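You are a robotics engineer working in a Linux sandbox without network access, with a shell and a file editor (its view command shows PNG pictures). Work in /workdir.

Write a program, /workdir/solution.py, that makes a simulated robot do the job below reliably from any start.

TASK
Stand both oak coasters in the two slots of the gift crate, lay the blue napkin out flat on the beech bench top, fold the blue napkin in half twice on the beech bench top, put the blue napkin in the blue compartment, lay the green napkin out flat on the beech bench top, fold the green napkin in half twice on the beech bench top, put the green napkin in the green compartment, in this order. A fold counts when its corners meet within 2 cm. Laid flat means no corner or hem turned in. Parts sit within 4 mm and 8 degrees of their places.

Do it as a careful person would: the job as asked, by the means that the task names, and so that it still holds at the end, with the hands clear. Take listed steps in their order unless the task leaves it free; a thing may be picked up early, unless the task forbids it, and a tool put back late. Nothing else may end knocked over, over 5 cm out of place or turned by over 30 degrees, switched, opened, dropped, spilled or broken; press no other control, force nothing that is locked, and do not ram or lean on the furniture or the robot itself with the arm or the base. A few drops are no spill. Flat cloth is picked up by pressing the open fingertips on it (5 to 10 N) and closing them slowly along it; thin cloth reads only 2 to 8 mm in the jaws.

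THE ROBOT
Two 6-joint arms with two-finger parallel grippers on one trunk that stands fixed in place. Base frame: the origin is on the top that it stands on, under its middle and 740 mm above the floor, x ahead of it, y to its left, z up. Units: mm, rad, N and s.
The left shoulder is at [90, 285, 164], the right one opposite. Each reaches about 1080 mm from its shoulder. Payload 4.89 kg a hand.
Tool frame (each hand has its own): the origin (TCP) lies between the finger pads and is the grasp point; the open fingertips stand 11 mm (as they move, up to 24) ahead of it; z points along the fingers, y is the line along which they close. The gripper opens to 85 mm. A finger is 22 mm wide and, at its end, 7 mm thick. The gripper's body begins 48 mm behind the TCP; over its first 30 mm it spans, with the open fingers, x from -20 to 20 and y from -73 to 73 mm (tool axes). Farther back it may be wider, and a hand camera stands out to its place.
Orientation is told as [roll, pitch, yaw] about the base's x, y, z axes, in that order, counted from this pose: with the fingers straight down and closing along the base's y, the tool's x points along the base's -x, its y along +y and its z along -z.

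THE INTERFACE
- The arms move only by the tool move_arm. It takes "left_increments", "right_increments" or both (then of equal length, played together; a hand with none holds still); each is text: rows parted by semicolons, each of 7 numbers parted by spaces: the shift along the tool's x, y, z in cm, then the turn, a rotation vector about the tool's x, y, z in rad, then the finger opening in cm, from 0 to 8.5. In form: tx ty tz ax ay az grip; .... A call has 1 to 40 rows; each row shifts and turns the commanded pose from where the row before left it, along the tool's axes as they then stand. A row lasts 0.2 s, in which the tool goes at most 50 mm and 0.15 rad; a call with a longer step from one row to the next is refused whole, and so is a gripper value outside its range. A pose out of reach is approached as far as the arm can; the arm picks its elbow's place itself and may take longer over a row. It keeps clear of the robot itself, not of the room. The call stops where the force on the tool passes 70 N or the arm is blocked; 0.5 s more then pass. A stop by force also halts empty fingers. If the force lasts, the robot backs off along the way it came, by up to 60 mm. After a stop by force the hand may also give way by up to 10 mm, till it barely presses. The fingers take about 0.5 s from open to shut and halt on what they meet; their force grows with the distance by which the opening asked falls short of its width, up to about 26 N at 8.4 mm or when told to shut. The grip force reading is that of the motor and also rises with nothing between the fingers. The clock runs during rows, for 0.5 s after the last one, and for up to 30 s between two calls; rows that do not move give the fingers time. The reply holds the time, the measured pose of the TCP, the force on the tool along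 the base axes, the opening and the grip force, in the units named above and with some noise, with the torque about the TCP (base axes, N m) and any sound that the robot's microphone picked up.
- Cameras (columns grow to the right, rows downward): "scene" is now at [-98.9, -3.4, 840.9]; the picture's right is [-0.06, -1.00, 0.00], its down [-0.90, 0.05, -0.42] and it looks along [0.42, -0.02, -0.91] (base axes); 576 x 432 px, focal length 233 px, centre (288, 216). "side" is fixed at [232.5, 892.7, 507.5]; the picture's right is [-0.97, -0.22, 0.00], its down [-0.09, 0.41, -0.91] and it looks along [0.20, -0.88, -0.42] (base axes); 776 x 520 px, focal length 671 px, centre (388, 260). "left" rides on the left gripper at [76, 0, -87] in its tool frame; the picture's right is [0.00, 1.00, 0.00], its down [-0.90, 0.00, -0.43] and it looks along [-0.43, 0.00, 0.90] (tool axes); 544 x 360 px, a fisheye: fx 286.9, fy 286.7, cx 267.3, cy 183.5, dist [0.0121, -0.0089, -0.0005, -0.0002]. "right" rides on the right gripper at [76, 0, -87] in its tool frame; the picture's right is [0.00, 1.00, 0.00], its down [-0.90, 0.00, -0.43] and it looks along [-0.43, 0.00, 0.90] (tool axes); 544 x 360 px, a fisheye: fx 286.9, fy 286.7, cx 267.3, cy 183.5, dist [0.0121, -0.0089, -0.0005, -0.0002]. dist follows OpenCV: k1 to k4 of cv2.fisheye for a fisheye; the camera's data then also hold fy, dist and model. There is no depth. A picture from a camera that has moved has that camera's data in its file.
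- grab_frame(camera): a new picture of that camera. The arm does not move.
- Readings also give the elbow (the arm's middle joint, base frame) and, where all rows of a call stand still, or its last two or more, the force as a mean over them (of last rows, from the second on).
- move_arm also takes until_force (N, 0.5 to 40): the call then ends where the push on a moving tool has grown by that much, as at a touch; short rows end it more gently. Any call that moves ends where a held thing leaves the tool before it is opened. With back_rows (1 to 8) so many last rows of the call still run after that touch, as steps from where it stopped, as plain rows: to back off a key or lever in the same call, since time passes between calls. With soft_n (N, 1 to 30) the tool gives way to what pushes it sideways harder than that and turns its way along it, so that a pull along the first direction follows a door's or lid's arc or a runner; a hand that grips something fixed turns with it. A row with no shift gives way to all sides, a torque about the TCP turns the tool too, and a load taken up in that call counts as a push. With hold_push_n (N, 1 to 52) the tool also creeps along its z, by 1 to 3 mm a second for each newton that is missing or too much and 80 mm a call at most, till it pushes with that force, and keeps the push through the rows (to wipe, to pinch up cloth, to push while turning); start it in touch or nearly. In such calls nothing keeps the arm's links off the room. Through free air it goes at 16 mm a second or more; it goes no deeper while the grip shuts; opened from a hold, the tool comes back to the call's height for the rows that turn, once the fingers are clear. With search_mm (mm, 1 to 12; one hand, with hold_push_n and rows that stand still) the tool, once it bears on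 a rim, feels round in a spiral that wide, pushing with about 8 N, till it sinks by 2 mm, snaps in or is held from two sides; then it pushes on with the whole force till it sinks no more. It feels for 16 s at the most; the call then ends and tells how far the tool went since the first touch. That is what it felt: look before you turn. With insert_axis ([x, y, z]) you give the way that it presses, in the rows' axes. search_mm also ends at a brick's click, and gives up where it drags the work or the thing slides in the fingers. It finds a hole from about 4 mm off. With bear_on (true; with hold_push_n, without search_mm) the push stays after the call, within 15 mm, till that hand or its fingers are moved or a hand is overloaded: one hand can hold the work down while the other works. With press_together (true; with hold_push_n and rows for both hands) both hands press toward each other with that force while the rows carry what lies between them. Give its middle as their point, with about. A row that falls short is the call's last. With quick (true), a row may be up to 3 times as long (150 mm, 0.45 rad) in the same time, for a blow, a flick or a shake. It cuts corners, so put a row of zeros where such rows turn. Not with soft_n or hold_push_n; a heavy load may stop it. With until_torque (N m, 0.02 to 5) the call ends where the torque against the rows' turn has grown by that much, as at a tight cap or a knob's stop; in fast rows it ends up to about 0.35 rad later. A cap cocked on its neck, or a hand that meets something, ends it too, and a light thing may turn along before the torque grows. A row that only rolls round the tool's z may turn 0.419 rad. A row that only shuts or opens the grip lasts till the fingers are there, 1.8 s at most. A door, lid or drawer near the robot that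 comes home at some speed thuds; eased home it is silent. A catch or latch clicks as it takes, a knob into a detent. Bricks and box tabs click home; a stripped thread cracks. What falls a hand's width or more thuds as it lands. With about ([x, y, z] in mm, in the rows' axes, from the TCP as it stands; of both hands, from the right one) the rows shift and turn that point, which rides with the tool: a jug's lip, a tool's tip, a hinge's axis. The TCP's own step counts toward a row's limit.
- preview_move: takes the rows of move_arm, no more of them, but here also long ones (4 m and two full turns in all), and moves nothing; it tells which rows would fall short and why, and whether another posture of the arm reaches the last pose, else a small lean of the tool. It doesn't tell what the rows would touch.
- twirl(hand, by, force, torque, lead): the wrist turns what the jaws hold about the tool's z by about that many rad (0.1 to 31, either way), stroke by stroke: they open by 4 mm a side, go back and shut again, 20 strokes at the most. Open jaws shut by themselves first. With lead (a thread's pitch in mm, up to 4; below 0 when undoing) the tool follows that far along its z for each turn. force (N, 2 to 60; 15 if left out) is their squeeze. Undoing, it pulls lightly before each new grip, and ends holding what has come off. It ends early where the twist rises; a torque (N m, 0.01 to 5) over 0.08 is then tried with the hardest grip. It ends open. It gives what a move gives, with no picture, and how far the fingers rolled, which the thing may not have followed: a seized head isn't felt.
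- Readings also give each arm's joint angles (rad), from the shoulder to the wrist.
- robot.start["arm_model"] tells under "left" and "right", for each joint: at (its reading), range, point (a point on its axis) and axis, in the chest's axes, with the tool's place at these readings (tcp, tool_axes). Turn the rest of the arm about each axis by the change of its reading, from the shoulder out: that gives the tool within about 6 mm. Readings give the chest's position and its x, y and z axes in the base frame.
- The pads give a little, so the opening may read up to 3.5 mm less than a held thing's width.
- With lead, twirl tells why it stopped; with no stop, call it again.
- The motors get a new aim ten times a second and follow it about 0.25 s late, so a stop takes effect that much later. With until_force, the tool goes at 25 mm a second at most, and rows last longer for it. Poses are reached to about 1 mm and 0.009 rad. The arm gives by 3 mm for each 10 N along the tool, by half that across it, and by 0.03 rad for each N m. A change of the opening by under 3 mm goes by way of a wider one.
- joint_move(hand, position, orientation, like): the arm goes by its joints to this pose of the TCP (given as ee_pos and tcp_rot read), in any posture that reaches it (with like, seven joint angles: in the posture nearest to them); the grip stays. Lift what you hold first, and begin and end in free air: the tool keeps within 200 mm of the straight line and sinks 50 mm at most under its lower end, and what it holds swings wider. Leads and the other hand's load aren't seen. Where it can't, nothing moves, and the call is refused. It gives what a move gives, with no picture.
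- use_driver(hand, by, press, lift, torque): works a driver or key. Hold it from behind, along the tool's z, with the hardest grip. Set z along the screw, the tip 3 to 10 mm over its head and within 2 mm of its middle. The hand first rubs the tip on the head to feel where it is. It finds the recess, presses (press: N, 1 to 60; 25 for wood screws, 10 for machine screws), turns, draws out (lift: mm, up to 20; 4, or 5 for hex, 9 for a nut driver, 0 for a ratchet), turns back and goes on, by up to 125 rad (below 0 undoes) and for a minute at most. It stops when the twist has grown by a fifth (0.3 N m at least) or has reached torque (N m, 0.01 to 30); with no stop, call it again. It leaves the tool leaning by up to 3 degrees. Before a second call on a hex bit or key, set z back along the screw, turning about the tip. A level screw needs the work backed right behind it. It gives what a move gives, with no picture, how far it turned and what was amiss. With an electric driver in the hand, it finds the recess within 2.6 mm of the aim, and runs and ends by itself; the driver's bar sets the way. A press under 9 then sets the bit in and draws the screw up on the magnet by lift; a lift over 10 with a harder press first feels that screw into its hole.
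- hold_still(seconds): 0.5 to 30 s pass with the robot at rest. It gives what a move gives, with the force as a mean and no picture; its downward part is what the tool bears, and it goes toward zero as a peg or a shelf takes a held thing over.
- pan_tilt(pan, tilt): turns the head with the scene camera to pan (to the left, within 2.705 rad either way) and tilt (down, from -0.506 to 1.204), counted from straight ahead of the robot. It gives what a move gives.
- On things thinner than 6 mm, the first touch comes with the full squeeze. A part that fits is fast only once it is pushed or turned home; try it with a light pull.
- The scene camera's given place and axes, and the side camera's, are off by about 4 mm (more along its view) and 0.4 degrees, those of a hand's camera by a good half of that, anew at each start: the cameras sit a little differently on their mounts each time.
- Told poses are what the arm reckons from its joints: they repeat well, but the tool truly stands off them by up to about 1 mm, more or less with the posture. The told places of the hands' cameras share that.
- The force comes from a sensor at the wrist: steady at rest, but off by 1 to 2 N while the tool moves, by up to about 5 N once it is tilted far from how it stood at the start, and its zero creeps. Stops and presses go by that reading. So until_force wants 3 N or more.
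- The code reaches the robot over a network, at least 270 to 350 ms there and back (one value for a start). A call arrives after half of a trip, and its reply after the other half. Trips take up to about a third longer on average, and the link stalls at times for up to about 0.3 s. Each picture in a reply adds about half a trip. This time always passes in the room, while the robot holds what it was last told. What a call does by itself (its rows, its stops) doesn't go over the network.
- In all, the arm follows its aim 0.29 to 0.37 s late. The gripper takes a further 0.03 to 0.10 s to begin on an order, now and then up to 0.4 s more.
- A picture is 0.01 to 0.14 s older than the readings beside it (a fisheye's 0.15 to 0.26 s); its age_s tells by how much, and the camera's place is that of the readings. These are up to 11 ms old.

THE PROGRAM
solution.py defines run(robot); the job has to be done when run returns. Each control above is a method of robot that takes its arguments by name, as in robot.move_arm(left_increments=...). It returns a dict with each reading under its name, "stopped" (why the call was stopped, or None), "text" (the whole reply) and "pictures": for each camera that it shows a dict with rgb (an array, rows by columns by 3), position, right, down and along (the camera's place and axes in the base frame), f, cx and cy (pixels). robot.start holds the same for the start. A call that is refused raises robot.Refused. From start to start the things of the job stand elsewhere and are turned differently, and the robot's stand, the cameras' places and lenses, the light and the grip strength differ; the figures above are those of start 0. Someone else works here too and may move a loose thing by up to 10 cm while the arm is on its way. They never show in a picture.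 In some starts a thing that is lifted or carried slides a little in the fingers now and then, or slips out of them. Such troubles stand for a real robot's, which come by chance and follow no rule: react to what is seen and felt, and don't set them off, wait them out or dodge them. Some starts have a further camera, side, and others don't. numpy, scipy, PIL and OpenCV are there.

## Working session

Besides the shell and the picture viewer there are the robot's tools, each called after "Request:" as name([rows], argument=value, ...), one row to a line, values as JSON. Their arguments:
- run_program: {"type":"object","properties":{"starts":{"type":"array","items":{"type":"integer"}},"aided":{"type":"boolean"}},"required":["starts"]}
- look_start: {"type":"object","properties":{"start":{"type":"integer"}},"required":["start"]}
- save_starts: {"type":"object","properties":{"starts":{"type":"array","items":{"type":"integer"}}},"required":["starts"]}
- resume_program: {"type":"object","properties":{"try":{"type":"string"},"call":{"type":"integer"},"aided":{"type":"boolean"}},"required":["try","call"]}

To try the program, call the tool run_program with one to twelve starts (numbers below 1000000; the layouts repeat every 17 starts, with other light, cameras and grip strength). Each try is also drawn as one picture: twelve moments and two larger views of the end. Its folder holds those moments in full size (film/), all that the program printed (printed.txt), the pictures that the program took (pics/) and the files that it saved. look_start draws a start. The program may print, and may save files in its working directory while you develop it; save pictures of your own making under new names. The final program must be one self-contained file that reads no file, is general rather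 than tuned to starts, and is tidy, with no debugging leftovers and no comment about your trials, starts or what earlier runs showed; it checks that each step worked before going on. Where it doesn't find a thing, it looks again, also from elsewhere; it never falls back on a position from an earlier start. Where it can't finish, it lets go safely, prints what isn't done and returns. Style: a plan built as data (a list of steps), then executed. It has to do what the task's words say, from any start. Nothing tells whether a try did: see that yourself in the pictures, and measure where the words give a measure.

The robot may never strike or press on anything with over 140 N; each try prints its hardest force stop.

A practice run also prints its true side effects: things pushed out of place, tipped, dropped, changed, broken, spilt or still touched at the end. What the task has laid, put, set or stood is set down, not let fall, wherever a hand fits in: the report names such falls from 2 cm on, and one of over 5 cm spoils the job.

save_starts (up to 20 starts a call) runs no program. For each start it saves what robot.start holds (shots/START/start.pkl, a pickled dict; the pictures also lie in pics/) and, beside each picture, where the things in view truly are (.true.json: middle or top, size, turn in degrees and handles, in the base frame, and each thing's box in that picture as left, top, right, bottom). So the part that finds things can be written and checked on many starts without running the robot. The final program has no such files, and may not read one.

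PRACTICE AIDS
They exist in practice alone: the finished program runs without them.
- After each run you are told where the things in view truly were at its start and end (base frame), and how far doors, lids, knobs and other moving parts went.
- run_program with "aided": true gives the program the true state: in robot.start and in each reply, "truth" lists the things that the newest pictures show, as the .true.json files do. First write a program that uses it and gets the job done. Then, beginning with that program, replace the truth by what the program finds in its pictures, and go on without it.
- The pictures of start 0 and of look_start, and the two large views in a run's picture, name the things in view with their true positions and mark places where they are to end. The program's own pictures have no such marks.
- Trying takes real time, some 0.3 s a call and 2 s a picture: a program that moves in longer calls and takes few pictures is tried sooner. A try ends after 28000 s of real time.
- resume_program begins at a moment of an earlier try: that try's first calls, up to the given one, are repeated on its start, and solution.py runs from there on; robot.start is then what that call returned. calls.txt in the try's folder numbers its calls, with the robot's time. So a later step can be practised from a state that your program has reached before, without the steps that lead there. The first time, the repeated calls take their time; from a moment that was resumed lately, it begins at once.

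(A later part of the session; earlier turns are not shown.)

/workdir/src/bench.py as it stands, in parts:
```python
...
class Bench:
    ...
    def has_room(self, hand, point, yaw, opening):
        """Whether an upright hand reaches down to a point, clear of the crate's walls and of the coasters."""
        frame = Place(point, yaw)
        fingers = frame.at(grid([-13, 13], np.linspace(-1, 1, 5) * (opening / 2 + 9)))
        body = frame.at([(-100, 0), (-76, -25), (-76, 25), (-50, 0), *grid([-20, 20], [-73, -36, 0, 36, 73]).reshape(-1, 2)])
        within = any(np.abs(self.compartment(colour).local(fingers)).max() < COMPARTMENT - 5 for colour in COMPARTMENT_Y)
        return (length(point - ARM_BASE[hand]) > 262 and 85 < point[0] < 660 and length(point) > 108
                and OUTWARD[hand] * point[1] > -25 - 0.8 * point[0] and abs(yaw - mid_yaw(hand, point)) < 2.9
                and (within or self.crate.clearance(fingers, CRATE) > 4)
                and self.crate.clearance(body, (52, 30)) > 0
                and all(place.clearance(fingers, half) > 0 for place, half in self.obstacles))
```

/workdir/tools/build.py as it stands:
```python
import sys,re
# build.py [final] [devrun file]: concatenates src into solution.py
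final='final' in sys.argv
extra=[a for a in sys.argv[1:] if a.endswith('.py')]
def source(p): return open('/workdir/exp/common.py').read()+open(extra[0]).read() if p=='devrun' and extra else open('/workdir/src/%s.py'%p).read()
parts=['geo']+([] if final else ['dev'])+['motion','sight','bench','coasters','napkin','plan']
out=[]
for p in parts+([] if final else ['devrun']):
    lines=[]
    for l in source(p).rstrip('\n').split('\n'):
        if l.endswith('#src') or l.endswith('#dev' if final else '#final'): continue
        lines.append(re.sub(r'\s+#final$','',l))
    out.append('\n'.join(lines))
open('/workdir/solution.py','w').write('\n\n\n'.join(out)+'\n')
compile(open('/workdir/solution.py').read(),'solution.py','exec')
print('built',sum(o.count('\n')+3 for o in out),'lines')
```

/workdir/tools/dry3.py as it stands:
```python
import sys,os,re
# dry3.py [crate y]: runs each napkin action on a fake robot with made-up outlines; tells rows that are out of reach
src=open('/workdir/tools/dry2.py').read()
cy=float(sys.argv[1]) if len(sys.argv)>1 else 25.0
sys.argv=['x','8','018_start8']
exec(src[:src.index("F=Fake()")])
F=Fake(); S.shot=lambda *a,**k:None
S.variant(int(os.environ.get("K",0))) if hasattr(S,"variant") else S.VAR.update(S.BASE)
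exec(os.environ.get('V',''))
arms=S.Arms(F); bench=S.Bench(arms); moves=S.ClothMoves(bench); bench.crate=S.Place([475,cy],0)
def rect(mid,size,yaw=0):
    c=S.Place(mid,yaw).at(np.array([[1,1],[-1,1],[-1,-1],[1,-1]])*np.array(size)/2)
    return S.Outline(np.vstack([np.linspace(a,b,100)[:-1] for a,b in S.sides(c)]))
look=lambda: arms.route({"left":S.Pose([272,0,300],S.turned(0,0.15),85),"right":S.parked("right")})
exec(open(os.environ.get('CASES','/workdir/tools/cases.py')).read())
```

```bash
cd /workdir; sed -i 's/and 85 < point\[0\] < 660 and length(point) > 108/and 70 < point[0] < 660 and length(point) > 108/' src/bench.py; python3 tools/build.py exp/e49.py; timeout 500 python3 tools/dry3.py 2>&1 | tail -40
```

```text
built 1591 lines
-- blue stroke True 14 s
-- blue stroke True 14 s
-- blue smooth None 24 s
-- blue flat True 0 s
-- blue f1 None 26 s
-- blue f2 None 20 s
-- blue iron None 14 s
-- blue settle None 31 s
-- blue settle None 32 s
-- blue stow None 36 s
-- green stroke True 14 s
-- green stroke True 14 s
-- green smooth None 24 s
-- green flat True 0 s
-- green f1 None 26 s
-- green f2 None 20 s
-- green iron None 14 s
-- green settle None 32 s
-- green stow None 35 s
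-- green settle None 32 s
```

Request:
run_program(starts=[108,109,110,111,112,113,114,115,116,117,118,119], aided=true)

```text
start 108: the program ran to its end; ended at 700 s after 282 calls; force stops 0; side effects: none; picture: runs/049_start108/film.png
truly, at the start (base frame, mm): oak coaster middle [492.0, 460.0, 53.0], turned 24.0 degrees; oak coaster middle [469.0, 512.0, 53.0], turned 24.0 degrees; blue napkin middle [455.0, -279.0, 21.0], its own corners [[453.0, -302.0, 1.0], [528.0, -297.0, 2.0], [520.0, -264.0, 9.0], [360.0, -245.0, 1.0]], 23% lying open; beech bench top top [325.0, -25.0, 0.0], turned -90.0 degrees; blue compartment top [475.0, -133.0, 6.0], turned 0.0 degrees; green napkin middle [494.0, 255.0, 18.0], its own corners [[499.0, 240.0, 1.0], [571.0, 270.0, 2.0], [562.0, 234.0, 27.0], [448.0, 218.0, 8.0]], 18% lying open; green compartment top [475.0, 83.0, 6.0], turned 0.0 degrees; plywood gift crate middle [475.0, -25.0, 18.0], turned 0.0 degrees
truly, at the end (base frame, mm): oak coaster middle [492.0, 460.0, 53.0], turned 24.0 degrees; oak coaster middle [469.0, 512.0, 53.0], turned 24.0 degrees; blue napkin middle [484.0, -125.0, 13.0], its own corners [[541.0, -171.0, 15.0], [527.0, -174.0, 14.0], [558.0, -179.0, 21.0], [558.0, -181.0, 22.0]], 25% lying open; beech bench top top [325.0, -25.0, 0.0], turned -90.0 degrees; blue compartment top [475.0, -133.0, 6.0], turned 0.0 degrees; green napkin middle [482.0, 65.0, 14.0], its own corners [[546.0, 86.0, 8.0], [507.0, 129.0, 21.0], [552.0, 124.0, 11.0], [543.0, 71.0, 9.0]], 21% lying open; green compartment top [475.0, 83.0, 6.0], turned 0.0 degrees; plywood gift crate middle [475.0, -25.0, 18.0], turned 0.0 degrees; red t-shirt middle [270.0, -451.0, 34.0], its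 own corners (two of the hem, then the upper outer ends) [[357.0, -486.0, 2.0], [258.0, -359.0, 2.0], [233.0, -434.0, 1.0], [309.0, -537.0, 1.0]], the middle of its top edge [200.0, -497.0, 10.0], 21% lying open; folded teal t-shirt middle [522.0, -516.0, 30.0], turned -90.0 degrees; folded teal t-shirt middle [525.0, -514.0, 10.0], turned -91.0 degrees
truly, parts that move: light switch rocker turns from -7 (shut) to 7 (open) degrees: 7 at the start, 7 to 7 on the way, 7 at the end

start 109: the program ran to its end; ended at 644 s after 246 calls; force stops 0; side effects: none; picture: runs/049_start109/film.png
truly, at the start (base frame, mm): oak coaster middle [607.0, 344.0, 53.0], turned -2.0 degrees; oak coaster middle [609.0, 400.0, 53.0], turned -2.0 degrees; blue napkin middle [455.0, -279.0, 21.0], its own corners [[453.0, -302.0, 1.0], [528.0, -297.0, 2.0], [520.0, -264.0, 9.0], [360.0, -245.0, 1.0]], 23% lying open; beech bench top top [325.0, -25.0, 0.0], turned -90.0 degrees; blue compartment top [475.0, -133.0, 6.0], turned 0.0 degrees; green napkin middle [478.0, 249.0, 13.0], its own corners [[502.0, 227.0, 1.0], [565.0, 269.0, 11.0], [560.0, 286.0, 4.0], [340.0, 278.0, 1.0]], 39% lying open; green compartment top [475.0, 83.0, 6.0], turned 0.0 degrees; light switch rocker middle [736.0, 300.0, 403.0], turned to 7.0 degrees (shut -7.0, open 7.0); plywood gift crate middle [475.0, -25.0, 18.0], turned 0.0 degrees; coaster holder middle [608.0, 372.0, 12.0], turned -2.0 degrees; yellow t-shirt middle [271.0, 400.0, 33.0], its own corners (two of the hem, then the upper outer ends) [[306.0, 487.0, 2.0], [179.0, 386.0, 2.0], [253.0, 363.0, 1.0], [357.0, 439.0, 1.0]], the middle of its top edge [317.0, 329.0, 10.0], 21% lying open; folded teal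 t-shirt middle [522.0, -516.0, 30.0], turned -90.0 degrees; folded teal t-shirt middle [525.0, -514.0, 10.0], turned -91.0 degrees
truly, at the end (base frame, mm): oak coaster middle [607.0, 344.0, 53.0], turned -2.0 degrees; oak coaster middle [609.0, 400.0, 53.0], turned -2.0 degrees; blue napkin middle [472.0, -126.0, 15.0], its own corners [[529.0, -182.0, 10.0], [530.0, -176.0, 14.0], [534.0, -170.0, 7.0], [532.0, -174.0, 7.0]], 21% lying open; beech bench top top [325.0, -25.0, 0.0], turned -90.0 degrees; blue compartment top [475.0, -133.0, 6.0], turned 0.0 degrees; green napkin middle [240.0, 90.0, 3.0], its own corners [[383.0, 9.0, 1.0], [140.0, -54.0, 2.0], [101.0, 184.0, 5.0], [349.0, 194.0, 10.0]], 82% lying open; green compartment top [475.0, 83.0, 6.0], turned 0.0 degrees; red t-shirt middle [270.0, -451.0, 34.0], its own corners (two of the hem, then the upper outer ends) [[357.0, -486.0, 2.0], [258.0, -359.0, 2.0], [233.0, -434.0, 1.0], [309.0, -537.0, 1.0]], the middle of its top edge [200.0, -497.0, 10.0], 21% lying open; plywood gift crate middle [475.0, -25.0, 18.0], turned 0.0 degrees; folded teal t-shirt middle [522.0, -516.0, 30.0], turned -90.0 degrees; yellow t-shirt middle [271.0, 400.0, 33.0], its own corners (two of the hem, then the upper outer ends) [[306.0, 487.0, 2.0], [179.0, 386.0, 2.0], [253.0, 363.0, 1.0], [357.0, 439.0, 1.0]], the middle of its top edge [317.0, 329.0, 10.0], 21% lying open; folded teal t-shirt middle [525.0, -514.0, 10.0], turned -91.0 degrees
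truly, parts that move: light switch rocker turns from -7 (shut) to 7 (open) degrees: 7 at the start, 7 to 7 on the way, 7 at the end

start 110: the program ran to its end; ended at 848 s after 334 calls; force stops 0; side effects: none; picture: runs/049_start110/film.png
truly, at the start (base frame, mm): oak coaster middle [510.0, 307.0, 53.0], turned 0.0 degrees; oak coaster middle [510.0, 363.0, 53.0], turned 0.0 degrees; blue napkin middle [455.0, -378.0, 21.0], its own corners [[453.0, -402.0, 1.0], [529.0, -397.0, 2.0], [520.0, -364.0, 9.0], [360.0, -345.0, 1.0]], 23% lying open; beech bench top top [325.0, -125.0, 0.0], turned -90.0 degrees; blue compartment top [475.0, -233.0, 6.0], turned 0.0 degrees; green napkin middle [479.0, 170.0, 22.0], its own corners [[479.0, 156.0, 2.0], [544.0, 190.0, 21.0], [539.0, 153.0, 41.0], [401.0, 160.0, 3.0]], 17% lying open; green compartment top [475.0, -17.0, 6.0], turned 0.0 degrees; light switch rocker middle [735.0, 200.0, 403.0], turned to 7.0 degrees (shut -7.0, open 7.0); coaster holder middle [510.0, 335.0, 12.0], turned 0.0 degrees; folded teal t-shirt middle [522.0, -616.0, 30.0], turned -89.0 degrees; folded teal t-shirt middle [525.0, -614.0, 10.0], turned -91.0 degrees; plywood gift crate middle [475.0, -125.0, 18.0], turned 0.0 degrees; yellow t-shirt middle [270.0, 300.0, 33.0], its own corners (two of the hem, then the upper outer ends) [[306.0, 387.0, 2.0], [179.0, 286.0, 2.0], [253.0, 263.0, 1.0], [357.0, 339.0, 1.0]], the middle of its top edge [317.0, 230.0, 10.0], 21% lying open; red t-shirt middle [270.0, -551.0, 34.0], its own corners (two of the hem, then the upper outer ends) [[357.0, -586.0, 2.0], [258.0, -459.0, 2.0], [233.0, -534.0, 1.0], [309.0, -637.0, 1.0]], the middle of its top edge [200.0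, -597.0, 10.0], 21% lying open
truly, at the end (base frame, mm): oak coaster middle [510.0, 307.0, 53.0], turned 0.0 degrees; oak coaster middle [510.0, 363.0, 53.0], turned 0.0 degrees; blue napkin middle [489.0, -251.0, 13.0], its own corners [[549.0, -205.0, 13.0], [549.0, -244.0, 10.0], [559.0, -219.0, 26.0], [553.0, -212.0, 21.0]], 24% lying open; beech bench top top [325.0, -125.0, 0.0], turned -90.0 degrees; blue compartment top [475.0, -233.0, 6.0], turned 0.0 degrees; green napkin middle [492.0, 0.0, 18.0], its own corners [[561.0, -43.0, 43.0], [568.0, -59.0, 44.0], [559.0, -25.0, 37.0], [413.0, 34.0, 7.0]], 25% lying open; green compartment top [475.0, -17.0, 6.0], turned 0.0 degrees; plywood gift crate middle [475.0, -125.0, 18.0], turned 0.0 degrees; red t-shirt middle [270.0, -551.0, 34.0], its own corners (two of the hem, then the upper outer ends) [[357.0, -586.0, 2.0], [258.0, -459.0, 2.0], [233.0, -534.0, 1.0], [309.0, -637.0, 1.0]], the middle of its top edge [200.0, -597.0, 10.0], 21% lying open; folded teal t-shirt middle [522.0, -616.0, 30.0], turned -89.0 degrees; folded teal t-shirt middle [525.0, -614.0, 10.0], turned -91.0 degrees
truly, parts that move: light switch rocker turns from -7 (shut) to 7 (open) degrees: 7 at the start, 7 to 7 on the way, 7 at the end

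start 111: the program ran to its end; ended at 714 s after 275 calls; force stops 0; side effects: none; picture: runs/049_start111/film.png
truly, at the start (base frame, mm): oak coaster middle [468.0, 382.0, 53.0], turned -5.0 degrees; oak coaster middle [472.0, 438.0, 53.0], turned -5.0 degrees; blue napkin middle [455.0, -278.0, 21.0], its own corners [[453.0, -302.0, 1.0], [529.0, -297.0, 2.0], [520.0, -264.0, 9.0], [360.0, -245.0, 1.0]], 23% lying open; beech bench top top [325.0, -25.0, 0.0], turned -90.0 degrees; blue compartment top [475.0, -133.0, 6.0], turned 0.0 degrees; green napkin middle [489.0, 275.0, 16.0], its own corners [[471.0, 253.0, 10.0], [571.0, 287.0, 3.0], [556.0, 305.0, 6.0], [357.0, 273.0, 2.0]], 31% lying open; green compartment top [475.0, 83.0, 6.0], turned 0.0 degrees; light switch rocker middle [735.0, 300.0, 403.0], turned to 7.0 degrees (shut -7.0, open 7.0); coaster holder middle [470.0, 410.0, 12.0], turned -5.0 degrees; plywood gift crate middle [475.0, -25.0, 18.0], turned 0.0 degrees; yellow t-shirt middle [270.0, 400.0, 33.0], its own corners (two of the hem, then the upper outer ends) [[306.0, 487.0, 2.0], [178.0, 386.0, 2.0], [253.0, 363.0, 1.0], [357.0, 439.0, 1.0]], the middle of its top edge [317.0, 330.0, 10.0], 21% lying open
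truly, at the end (base frame, mm): oak coaster middle [468.0, 382.0, 53.0], turned -5.0 degrees; oak coaster middle [472.0, 438.0, 53.0], turned -5.0 degrees; blue napkin middle [472.0, -122.0, 11.0], its own corners [[537.0, -169.0, 10.0], [518.0, -179.0, 10.0], [549.0, -149.0, 7.0], [546.0, -182.0, 7.0]], 27% lying open; beech bench top top [325.0, -25.0, 0.0], turned -90.0 degrees; blue compartment top [475.0, -133.0, 6.0], turned 0.0 degrees; green napkin middle [472.0, 77.0, 11.0], its own corners [[546.0, 116.0, 11.0], [535.0, 119.0, 20.0], [538.0, 124.0, 21.0], [543.0, 118.0, 13.0]], 23% lying open; green compartment top [475.0, 83.0, 6.0], turned 0.0 degrees; plywood gift crate middle [475.0, -25.0, 18.0], turned 0.0 degrees; red t-shirt middle [270.0, -451.0, 34.0], its own corners (two of the hem, then the upper outer ends) [[357.0, -486.0, 2.0], [258.0, -359.0, 2.0], [233.0, -434.0, 1.0], [309.0, -537.0, 1.0]], the middle of its top edge [200.0, -497.0, 10.0], 21% lying open; folded teal t-shirt middle [522.0, -516.0, 30.0], turned -89.0 degrees; folded teal t-shirt middle [525.0, -514.0, 10.0], turned -91.0 degrees
truly, parts that move: light switch rocker turns from -7 (shut) to 7 (open) degrees: 7 at the start, 7 to 7 on the way, 7 at the end

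start 112: the program ran to its end; ended at 792 s after 290 calls; force stops 0; side effects: none; picture: runs/049_start112/film.png
truly, at the start (base frame, mm): oak coaster middle [592.0, 317.0, 53.0], turned -8.0 degrees; oak coaster middle [599.0, 372.0, 53.0], turned -8.0 degrees; blue napkin middle [455.0, -378.0, 21.0], its own corners [[453.0, -402.0, 1.0], [529.0, -397.0, 2.0], [520.0, -364.0, 9.0], [360.0, -345.0, 1.0]], 23% lying open; beech bench top top [325.0, -125.0, 0.0], turned -90.0 degrees; blue compartment top [475.0, -233.0, 6.0], turned 0.0 degrees; green napkin middle [494.0, 186.0, 22.0], its own corners [[496.0, 163.0, 4.0], [579.0, 159.0, 1.0], [552.0, 153.0, 52.0], [403.0, 256.0, 1.0]], 22% lying open; green compartment top [475.0, -17.0, 6.0], turned 0.0 degrees; light switch rocker middle [735.0, 200.0, 403.0], turned to 7.0 degrees (shut -7.0, open 7.0); coaster holder middle [596.0, 345.0, 12.0], turned -8.0 degrees; plywood gift crate middle [475.0, -125.0, 18.0], turned 0.0 degrees; folded teal t-shirt middle [522.0, -616.0, 30.0], turned -89.0 degrees; folded teal t-shirt middle [525.0, -614.0, 10.0], turned -91.0 degrees; red t-shirt middle [270.0, -551.0, 34.0], its own corners (two of the hem, then the upper outer ends) [[357.0, -586.0, 2.0], [258.0, -459.0, 2.0], [233.0, -534.0, 1.0], [309.0, -637.0, 1.0]], the middle of its top edge [200.0, -597.0, 10.0], 21% lying open; door lever middle [772.0, 612.0, 281.0], turned to -0.0 degrees (shut 0.0, open 40.0)
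truly, at the end (base frame, mm): oak coaster middle [592.0, 317.0, 53.0], turned -8.0 degrees; oak coaster middle [599.0, 372.0, 53.0], turned -8.0 degrees; blue napkin middle [484.0, -225.0, 11.0], its own corners [[539.0, -276.0, 14.0], [525.0, -276.0, 18.0], [562.0, -274.0, 17.0], [554.0, -277.0, 30.0]], 27% lying open; beech bench top top [325.0, -125.0, 0.0], turned -90.0 degrees; blue compartment top [479.0, -233.0, 6.0], turned -1.0 degrees; green napkin middle [481.0, -10.0, 12.0], its own corners [[554.0, -33.0, 7.0], [536.0, -58.0, 16.0], [555.0, -67.0, 19.0], [529.0, -67.0, 10.0]], 26% lying open; green compartment top [481.0, -17.0, 6.0], turned -1.0 degrees; plywood gift crate middle [480.0, -125.0, 18.0], turned -1.0 degrees; red t-shirt middle [270.0, -551.0, 34.0], its own corners (two of the hem, then the upper outer ends) [[357.0, -586.0, 2.0], [258.0, -459.0, 2.0], [233.0, -534.0, 1.0], [309.0, -637.0, 1.0]], the middle of its top edge [200.0, -597.0, 10.0], 21% lying open; folded teal t-shirt middle [522.0, -616.0, 30.0], turned -89.0 degrees; folded teal t-shirt middle [525.0, -614.0, 10.0], turned -91.0 degrees
truly, parts that move: light switch rocker turns from -7 (shut) to 7 (open) degrees: 7 at the start, 7 to 7 on the way, 7 at the end; door lever turns from 0 (shut) to 40 (open) degrees: -0 at the start, -0 to -0 on the way, -0 at the end

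start 113: the program ran to its end; ended at 18 s after 13 calls; force stops 0; side effects: none; picture: runs/049_start113/film.png
truly, at the start (base frame, mm): oak coaster middle [536.0, 483.0, 53.0], turned -30.0 degrees; oak coaster middle [564.0, 531.0, 53.0], turned -30.0 degrees; blue napkin middle [455.0, -229.0, 21.0], its own corners [[453.0, -252.0, 1.0], [528.0, -247.0, 2.0], [520.0, -214.0, 9.0], [360.0, -195.0, 1.0]], 23% lying open; beech bench top top [325.0, 25.0, 0.0], turned -90.0 degrees; blue compartment top [475.0, -83.0, 6.0], turned 0.0 degrees; green napkin middle [494.0, 305.0, 18.0], its own corners [[484.0, 291.0, 1.0], [560.0, 274.0, 1.0], [576.0, 318.0, 4.0], [365.0, 326.0, 1.0]], 29% lying open; green compartment top [475.0, 133.0, 6.0], turned 0.0 degrees; light switch rocker middle [736.0, 350.0, 403.0], turned to 7.0 degrees (shut -7.0, open 7.0); coaster holder middle [550.0, 507.0, 12.0], turned -30.0 degrees; plywood gift crate middle [475.0, 25.0, 18.0], turned 0.0 degrees; yellow t-shirt middle [271.0, 450.0, 33.0], its own corners (two of the hem, then the upper outer ends) [[306.0, 537.0, 2.0], [179.0, 436.0, 2.0], [253.0, 413.0, 1.0], [357.0, 489.0, 1.0]], the middle of its top edge [317.0, 379.0, 10.0], 21% lying open; folded teal t-shirt middle [522.0, -466.0, 30.0], turned -90.0 degrees; folded teal t-shirt middle [525.0, -464.0, 10.0], turned -91.0 degrees; red t-shirt middle [270.0, -401.0, 34.0], its own corners (two of the hem, then the upper outer ends) [[357.0, -436.0, 2.0], [258.0, -309.0, 2.0], [233.0, -384.0, 1.0], [309.0, -487.0, 1.0]], the middle of its top edge [200.0, -447.0, 10.0], 21% lying open; door lever middle [772.0, 761.0, 281.0], turned to -0.0 degrees (shut 0.0, open 40.0)
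truly, at the end (base frame, mm): oak coaster middle [536.0, 483.0, 53.0], turned -30.0 degrees; oak coaster middle [564.0, 531.0, 53.0], turned -30.0 degrees; blue napkin middle [455.0, -229.0, 21.0], its own corners [[453.0, -252.0, 1.0], [528.0, -247.0, 2.0], [520.0, -214.0, 9.0], [360.0, -195.0, 1.0]], 23% lying open; beech bench top top [325.0, 25.0, 0.0], turned -90.0 degrees; blue compartment top [475.0, -83.0, 6.0], turned 0.0 degrees; green napkin middle [494.0, 305.0, 18.0], its own corners [[484.0, 291.0, 1.0], [560.0, 274.0, 1.0], [576.0, 318.0, 4.0], [365.0, 326.0, 1.0]], 29% lying open; green compartment top [475.0, 133.0, 6.0], turned 0.0 degrees; plywood gift crate middle [475.0, 25.0, 18.0], turned 0.0 degrees; red t-shirt middle [270.0, -401.0, 34.0], its own corners (two of the hem, then the upper outer ends) [[357.0, -436.0, 2.0], [258.0, -309.0, 2.0], [233.0, -384.0, 1.0], [309.0, -487.0, 1.0]], the middle of its top edge [200.0, -447.0, 10.0], 21% lying open; folded teal t-shirt middle [522.0, -466.0, 30.0], turned -90.0 degrees; folded teal t-shirt middle [525.0, -464.0, 10.0], turned -91.0 degrees
truly, parts that move: light switch rocker turns from -7 (shut) to 7 (open) degrees: 7 at the start, 7 to 7 on the way, 7 at the end; door lever turns from 0 (shut) to 40 (open) degrees: -0 at the start, -0 to -0 on the way, -0 at the end
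crash

start 114: the program ran to its end; ended at 714 s after 275 calls; force stops 0; side effects: none; picture: runs/049_start114/film.png
truly, at the start (base frame, mm): oak coaster middle [457.0, 336.0, 53.0], turned 4.0 degrees; oak coaster middle [453.0, 391.0, 53.0], turned 4.0 degrees; blue napkin middle [455.0, -379.0, 21.0], its own corners [[453.0, -402.0, 1.0], [528.0, -397.0, 2.0], [520.0, -364.0, 9.0], [360.0, -345.0, 1.0]], 23% lying open; beech bench top top [325.0, -125.0, 0.0], turned -90.0 degrees; blue compartment top [475.0, -233.0, 6.0], turned 0.0 degrees; green napkin middle [457.0, 177.0, 19.0], its own corners [[486.0, 165.0, 1.0], [541.0, 153.0, 20.0], [522.0, 159.0, 40.0], [357.0, 215.0, 1.0]], 20% lying open; green compartment top [475.0, -17.0, 6.0], turned 0.0 degrees; folded teal t-shirt middle [522.0, -616.0, 30.0], turned -90.0 degrees; folded teal t-shirt middle [525.0, -614.0, 10.0], turned -91.0 degrees; coaster holder middle [455.0, 364.0, 12.0], turned 4.0 degrees; yellow t-shirt middle [271.0, 300.0, 33.0], its own corners (two of the hem, then the upper outer ends) [[306.0, 387.0, 2.0], [179.0, 286.0, 2.0], [253.0, 263.0, 1.0], [357.0, 339.0, 1.0]], the middle of its top edge [317.0, 229.0, 10.0], 21% lying open; plywood gift crate middle [475.0, -125.0, 18.0], turned 0.0 degrees
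truly, at the end (base frame, mm): oak coaster middle [457.0, 336.0, 53.0], turned 4.0 degrees; oak coaster middle [453.0, 391.0, 53.0], turned 4.0 degrees; blue napkin middle [474.0, -225.0, 11.0], its own corners [[527.0, -274.0, 11.0], [415.0, -203.0, 37.0], [558.0, -281.0, 9.0], [556.0, -282.0, 9.0]], 27% lying open; beech bench top top [325.0, -125.0, 0.0], turned -90.0 degrees; blue compartment top [475.0, -233.0, 6.0], turned 0.0 degrees; green napkin middle [479.0, -21.0, 11.0], its own corners [[550.0, 31.0, 8.0], [434.0, -37.0, 27.0], [543.0, 35.0, 10.0], [549.0, 35.0, 8.0]], 24% lying open; green compartment top [475.0, -17.0, 6.0], turned 0.0 degrees; plywood gift crate middle [475.0, -125.0, 18.0], turned 0.0 degrees; red t-shirt middle [270.0, -551.0, 34.0], its own corners (two of the hem, then the upper outer ends) [[357.0, -586.0, 2.0], [258.0, -459.0, 2.0], [233.0, -534.0, 1.0], [309.0, -637.0, 1.0]], the middle of its top edge [200.0, -597.0, 10.0], 21% lying open; folded teal t-shirt middle [522.0, -616.0, 30.0], turned -90.0 degrees; folded teal t-shirt middle [525.0, -614.0, 10.0], turned -91.0 degrees
truly, parts that move: light switch rocker turns from -7 (shut) to 7 (open) degrees: 7 at the start, 7 to 7 on the way, 7 at the end

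start 115: the program ran to its end; ended at 353 s after 133 calls; force stops 0; side effects: none; picture: runs/049_start115/film.png
truly, at the start (base frame, mm): oak coaster middle [596.0, 324.0, 53.0], turned 32.0 degrees; oak coaster middle [567.0, 371.0, 53.0], turned 32.0 degrees; blue napkin middle [455.0, -378.0, 21.0], its own corners [[453.0, -402.0, 1.0], [529.0, -397.0, 2.0], [520.0, -364.0, 9.0], [360.0, -345.0, 1.0]], 23% lying open; beech bench top top [325.0, -125.0, 0.0], turned -90.0 degrees; blue compartment top [475.0, -233.0, 6.0], turned 0.0 degrees; green napkin middle [484.0, 157.0, 19.0], its own corners [[474.0, 151.0, 1.0], [578.0, 165.0, 2.0], [533.0, 169.0, 29.0], [357.0, 148.0, 1.0]], 24% lying open; green compartment top [475.0, -17.0, 6.0], turned 0.0 degrees; light switch rocker middle [735.0, 200.0, 403.0], turned to 7.0 degrees (shut -7.0, open 7.0); coaster holder middle [582.0, 347.0, 12.0], turned 32.0 degrees; plywood gift crate middle [475.0, -125.0, 18.0], turned 0.0 degrees; folded teal t-shirt middle [522.0, -616.0, 30.0], turned -89.0 degrees; folded teal t-shirt middle [525.0, -614.0, 10.0], turned -91.0 degrees; yellow t-shirt middle [270.0, 300.0, 33.0], its own corners (two of the hem, then the upper outer ends) [[306.0, 387.0, 2.0], [179.0, 286.0, 2.0], [253.0, 263.0, 1.0], [357.0, 339.0, 1.0]], the middle of its top edge [317.0, 230.0, 10.0], 21% lying open
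truly, at the end (base frame, mm): oak coaster middle [596.0, 324.0, 53.0], turned 32.0 degrees; oak coaster middle [567.0, 371.0, 53.0], turned 32.0 degrees; blue napkin middle [139.0, 12.0, 7.0], its own corners [[121.0, -157.0, 14.0], [213.0, 15.0, 1.0], [165.0, 172.0, 5.0], [126.0, 64.0, 6.0]], 35% lying open; beech bench top top [325.0, -125.0, 0.0], turned -90.0 degrees; blue compartment top [475.0, -233.0, 6.0], turned 0.0 degrees; green napkin middle [484.0, 157.0, 19.0], its own corners [[474.0, 151.0, 1.0], [578.0, 165.0, 2.0], [533.0, 169.0, 29.0], [357.0, 148.0, 1.0]], 24% lying open; green compartment top [475.0, -17.0, 6.0], turned 0.0 degrees; plywood gift crate middle [475.0, -125.0, 18.0], turned 0.0 degrees; red t-shirt middle [270.0, -551.0, 34.0], its own corners (two of the hem, then the upper outer ends) [[357.0, -586.0, 2.0], [258.0, -459.0, 2.0], [233.0, -534.0, 1.0], [309.0, -637.0, 1.0]], the middle of its top edge [200.0, -597.0, 10.0], 21% lying open; yellow t-shirt middle [270.0, 300.0, 33.0], its own corners (two of the hem, then the upper outer ends) [[306.0, 387.0, 2.0], [179.0, 286.0, 2.0], [253.0, 263.0, 1.0], [357.0, 339.0, 1.0]], the middle of its top edge [317.0, 230.0, 10.0], 21% lying open
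truly, parts that move: light switch rocker turns from -7 (shut) to 7 (open) degrees: 7 at the start, 7 to 7 on the way, 7 at the end

start 116: the program ran to its end; ended at 806 s after 316 calls; force stops 0; side effects: none; picture: runs/049_start116/film.png
truly, at the start (base frame, mm): oak coaster middle [501.0, 441.0, 53.0], turned -13.0 degrees; oak coaster middle [514.0, 496.0, 53.0], turned -13.0 degrees; blue napkin middle [455.0, -279.0, 21.0], its own corners [[453.0, -302.0, 1.0], [528.0, -297.0, 2.0], [520.0, -264.0, 9.0], [360.0, -245.0, 1.0]], 23% lying open; beech bench top top [325.0, -25.0, 0.0], turned -90.0 degrees; blue compartment top [475.0, -133.0, 6.0], turned 0.0 degrees; green napkin middle [502.0, 255.0, 17.0], its own corners [[501.0, 241.0, 1.0], [591.0, 247.0, 1.0], [552.0, 258.0, 30.0], [377.0, 274.0, 1.0]], 21% lying open; green compartment top [475.0, 83.0, 6.0], turned 0.0 degrees; light switch rocker middle [736.0, 300.0, 403.0], turned to 7.0 degrees (shut -7.0, open 7.0); plywood gift crate middle [475.0, -25.0, 18.0], turned 0.0 degrees; coaster holder middle [508.0, 469.0, 12.0], turned -13.0 degrees; yellow t-shirt middle [271.0, 400.0, 33.0], its own corners (two of the hem, then the upper outer ends) [[306.0, 487.0, 2.0], [179.0, 386.0, 2.0], [253.0, 363.0, 1.0], [357.0, 439.0, 1.0]], the middle of its top edge [317.0, 329.0, 10.0], 21% lying open; folded teal t-shirt middle [522.0, -516.0, 30.0], turned -90.0 degrees
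truly, at the end (base frame, mm): oak coaster middle [501.0, 441.0, 53.0], turned -13.0 degrees; oak coaster middle [514.0, 496.0, 53.0], turned -13.0 degrees; blue napkin middle [487.0, -116.0, 14.0], its own corners [[552.0, -178.0, 13.0], [519.0, -188.0, 14.0], [559.0, -111.0, 35.0], [559.0, -162.0, 25.0]], 26% lying open; beech bench top top [325.0, -25.0, 0.0], turned -90.0 degrees; blue compartment top [475.0, -133.0, 6.0], turned 0.0 degrees; green napkin middle [483.0, 72.0, 12.0], its own corners [[559.0, 117.0, 23.0], [522.0, 90.0, 7.0], [542.0, 110.0, 22.0], [528.0, 119.0, 14.0]], 25% lying open; green compartment top [475.0, 83.0, 6.0], turned 0.0 degrees; plywood gift crate middle [475.0, -25.0, 18.0], turned 0.0 degrees; red t-shirt middle [270.0, -451.0, 34.0], its own corners (two of the hem, then the upper outer ends) [[357.0, -486.0, 2.0], [258.0, -359.0, 2.0], [233.0, -434.0, 1.0], [309.0, -537.0, 1.0]], the middle of its top edge [200.0, -497.0, 10.0], 21% lying open; folded teal t-shirt middle [522.0, -516.0, 30.0], turned -90.0 degrees; folded teal t-shirt middle [525.0, -514.0, 10.0], turned -91.0 degrees
truly, parts that move: light switch rocker turns from -7 (shut) to 7 (open) degrees: 7 at the start, 7 to 7 on the way, 7 at the end

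start 117: the program ran to its end; ended at 706 s after 270 calls; force stops 0; side effects: none; picture: runs/049_start117/film.png
truly, at the start (base frame, mm): oak coaster middle [435.0, 515.0, 53.0], turned 6.0 degrees; oak coaster middle [429.0, 571.0, 53.0], turned 6.0 degrees; blue napkin middle [455.0, -229.0, 21.0], its own corners [[453.0, -252.0, 1.0], [528.0, -247.0, 2.0], [520.0, -214.0, 9.0], [360.0, -195.0, 1.0]], 23% lying open; beech bench top top [325.0, 25.0, 0.0], turned -90.0 degrees; blue compartment top [475.0, -83.0, 6.0], turned 0.0 degrees; green napkin middle [485.0, 292.0, 19.0], its own corners [[486.0, 286.0, 1.0], [585.0, 287.0, 3.0], [528.0, 288.0, 51.0], [377.0, 304.0, 1.0]], 20% lying open; green compartment top [475.0, 133.0, 6.0], turned 0.0 degrees; plywood gift crate middle [475.0, 25.0, 18.0], turned 0.0 degrees; door lever middle [772.0, 761.0, 281.0], turned to -0.0 degrees (shut 0.0, open 40.0); door middle [772.0, 1050.0, 259.0], turned to 0.0 degrees (shut 0.0, open 100.0); folded teal t-shirt middle [522.0, -466.0, 30.0], turned -90.0 degrees; folded teal t-shirt middle [525.0, -464.0, 10.0], turned -91.0 degrees; coaster holder middle [432.0, 543.0, 12.0], turned 6.0 degrees; red t-shirt middle [270.0, -401.0, 34.0], its own corners (two of the hem, then the upper outer ends) [[357.0, -436.0, 2.0], [258.0, -309.0, 2.0], [233.0, -384.0, 1.0], [309.0, -487.0, 1.0]], the middle of its top edge [200.0, -447.0, 10.0], 21% lying open
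truly, at the end (base frame, mm): oak coaster middle [435.0, 515.0, 53.0], turned 6.0 degrees; oak coaster middle [429.0, 571.0, 53.0], turned 6.0 degrees; blue napkin middle [481.0, -73.0, 11.0], its own corners [[544.0, -105.0, 15.0], [526.0, -118.0, 20.0], [558.0, -120.0, 22.0], [551.0, -120.0, 27.0]], 26% lying open; beech bench top top [325.0, 25.0, 0.0], turned -90.0 degrees; blue compartment top [475.0, -83.0, 6.0], turned 0.0 degrees; green napkin middle [475.0, 125.0, 11.0], its own corners [[533.0, 174.0, 18.0], [518.0, 174.0, 12.0], [558.0, 165.0, 20.0], [552.0, 173.0, 18.0]], 26% lying open; green compartment top [475.0, 133.0, 6.0], turned 0.0 degrees; plywood gift crate middle [475.0, 25.0, 18.0], turned 0.0 degrees; red t-shirt middle [270.0, -401.0, 34.0], its own corners (two of the hem, then the upper outer ends) [[357.0, -436.0, 2.0], [258.0, -309.0, 2.0], [233.0, -384.0, 1.0], [309.0, -487.0, 1.0]], the middle of its top edge [200.0, -447.0, 10.0], 21% lying open; folded teal t-shirt middle [522.0, -466.0, 30.0], turned -90.0 degrees; folded teal t-shirt middle [525.0, -464.0, 10.0], turned -91.0 degrees
truly, parts that move: door lever turns from 0 (shut) to 40 (open) degrees: -0 at the start, -0 to -0 on the way, -0 at the end; door turns from 0 (shut) to 100 (open) degrees: 0 at the start, 0 to 0 on the way, 0 at the end; light switch rocker turns from -7 (shut) to 7 (open) degrees: 7 at the start, 7 to 7 on the way, 7 at the end

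start 118: the program ran to its end; ended at 823 s after 324 calls; force stops 0; side effects: none; picture: runs/049_start118/film.png
truly, at the start (base frame, mm): oak coaster middle [509.0, 346.0, 53.0], turned -32.0 degrees; oak coaster middle [539.0, 394.0, 53.0], turned -32.0 degrees; blue napkin middle [455.0, -378.0, 21.0], its own corners [[453.0, -402.0, 1.0], [529.0, -397.0, 2.0], [520.0, -364.0, 9.0], [360.0, -345.0, 1.0]], 23% lying open; beech bench top top [325.0, -125.0, 0.0], turned -90.0 degrees; blue compartment top [475.0, -233.0, 6.0], turned 0.0 degrees; green napkin middle [505.0, 160.0, 17.0], its own corners [[509.0, 146.0, 4.0], [587.0, 144.0, 1.0], [554.0, 157.0, 63.0], [383.0, 181.0, 1.0]], 25% lying open; green compartment top [475.0, -17.0, 6.0], turned 0.0 degrees; light switch rocker middle [735.0, 200.0, 403.0], turned to 7.0 degrees (shut -7.0, open 7.0); coaster holder middle [524.0, 370.0, 12.0], turned -32.0 degrees; plywood gift crate middle [475.0, -125.0, 18.0], turned 0.0 degrees; yellow t-shirt middle [270.0, 300.0, 33.0], its own corners (two of the hem, then the upper outer ends) [[306.0, 387.0, 2.0], [179.0, 286.0, 2.0], [253.0, 263.0, 1.0], [357.0, 339.0, 1.0]], the middle of its top edge [317.0, 230.0, 10.0], 21% lying open; folded teal t-shirt middle [522.0, -616.0, 30.0], turned -89.0 degrees; folded teal t-shirt middle [525.0, -614.0, 10.0], turned -91.0 degrees
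truly, at the end (base frame, mm): oak coaster middle [509.0, 346.0, 53.0], turned -32.0 degrees; oak coaster middle [539.0, 394.0, 53.0], turned -32.0 degrees; blue napkin middle [473.0, -226.0, 13.0], its own corners [[527.0, -277.0, 9.0], [538.0, -271.0, 22.0], [524.0, -262.0, 8.0], [550.0, -257.0, 7.0]], 23% lying open; beech bench top top [325.0, -125.0, 0.0], turned -90.0 degrees; blue compartment top [476.0, -233.0, 6.0], turned 0.0 degrees; green napkin middle [490.0, -23.0, 13.0], its own corners [[561.0, 3.0, 17.0], [541.0, -3.0, 34.0], [545.0, 11.0, 14.0], [561.0, 1.0, 19.0]], 22% lying open; green compartment top [477.0, -17.0, 6.0], turned 0.0 degrees; plywood gift crate middle [477.0, -125.0, 18.0], turned 0.0 degrees; red t-shirt middle [270.0, -551.0, 34.0], its own corners (two of the hem, then the upper outer ends) [[357.0, -586.0, 2.0], [258.0, -459.0, 2.0], [233.0, -534.0, 1.0], [309.0, -637.0, 1.0]], the middle of its top edge [200.0, -597.0, 10.0], 21% lying open; folded teal t-shirt middle [522.0, -616.0, 30.0], turned -89.0 degrees; folded teal t-shirt middle [525.0, -614.0, 10.0], turned -91.0 degrees
truly, parts that move: light switch rocker turns from -7 (shut) to 7 (open) degrees: 7 at the start, 7 to 7 on the way, 7 at the end

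start 119: the program ran to its end; ended at 742 s after 280 calls; force stops 0; side effects: none; picture: runs/049_start119/film.png
truly, at the start (base frame, mm): oak coaster middle [540.0, 388.0, 53.0], turned -8.0 degrees; oak coaster middle [549.0, 443.0, 53.0], turned -8.0 degrees; blue napkin middle [455.0, -279.0, 21.0], its own corners [[453.0, -302.0, 1.0], [528.0, -297.0, 2.0], [520.0, -264.0, 9.0], [360.0, -245.0, 1.0]], 23% lying open; beech bench top top [325.0, -25.0, 0.0], turned -90.0 degrees; blue compartment top [475.0, -133.0, 6.0], turned 0.0 degrees; green napkin middle [506.0, 270.0, 20.0], its own corners [[511.0, 256.0, 1.0], [577.0, 296.0, 19.0], [560.0, 266.0, 42.0], [428.0, 246.0, 6.0]], 19% lying open; green compartment top [475.0, 83.0, 6.0], turned 0.0 degrees; light switch rocker middle [736.0, 300.0, 403.0], turned to 7.0 degrees (shut -7.0, open 7.0); coaster holder middle [545.0, 416.0, 12.0], turned -8.0 degrees; plywood gift crate middle [475.0, -25.0, 18.0], turned 0.0 degrees; yellow t-shirt middle [271.0, 400.0, 33.0], its own corners (two of the hem, then the upper outer ends) [[306.0, 487.0, 2.0], [179.0, 386.0, 2.0], [253.0, 363.0, 1.0], [357.0, 439.0, 1.0]], the middle of its top edge [317.0, 329.0, 10.0], 21% lying open; folded teal t-shirt middle [522.0, -516.0, 30.0], turned -90.0 degrees; folded teal t-shirt middle [525.0, -514.0, 10.0], turned -91.0 degrees
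truly, at the end (base frame, mm): oak coaster middle [540.0, 388.0, 53.0], turned -8.0 degrees; oak coaster middle [549.0, 443.0, 53.0], turned -8.0 degrees; blue napkin middle [491.0, -120.0, 12.0], its own corners [[558.0, -148.0, 31.0], [550.0, -145.0, 18.0], [558.0, -150.0, 29.0], [557.0, -150.0, 29.0]], 23% lying open; beech bench top top [325.0, -25.0, 0.0], turned -90.0 degrees; blue compartment top [475.0, -133.0, 6.0], turned 0.0 degrees; green napkin middle [477.0, 71.0, 12.0], its own corners [[541.0, 117.0, 12.0], [527.0, 121.0, 11.0], [558.0, 107.0, 20.0], [553.0, 113.0, 9.0]], 25% lying open; green compartment top [475.0, 83.0, 6.0], turned 0.0 degrees; plywood gift crate middle [475.0, -25.0, 18.0], turned 0.0 degrees; red t-shirt middle [270.0, -451.0, 34.0], its own corners (two of the hem, then the upper outer ends) [[357.0, -486.0, 2.0], [258.0, -359.0, 2.0], [233.0, -434.0, 1.0], [309.0, -537.0, 1.0]], the middle of its top edge [200.0, -497.0, 10.0], 21% lying open; folded teal t-shirt middle [522.0, -516.0, 30.0], turned -90.0 degrees; folded teal t-shirt middle [525.0, -514.0, 10.0], turned -91.0 degrees
truly, parts that move: light switch rocker turns from -7 (shut) to 7 (open) degrees: 7 at the start, 7 to 7 on the way, 7 at the end
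```

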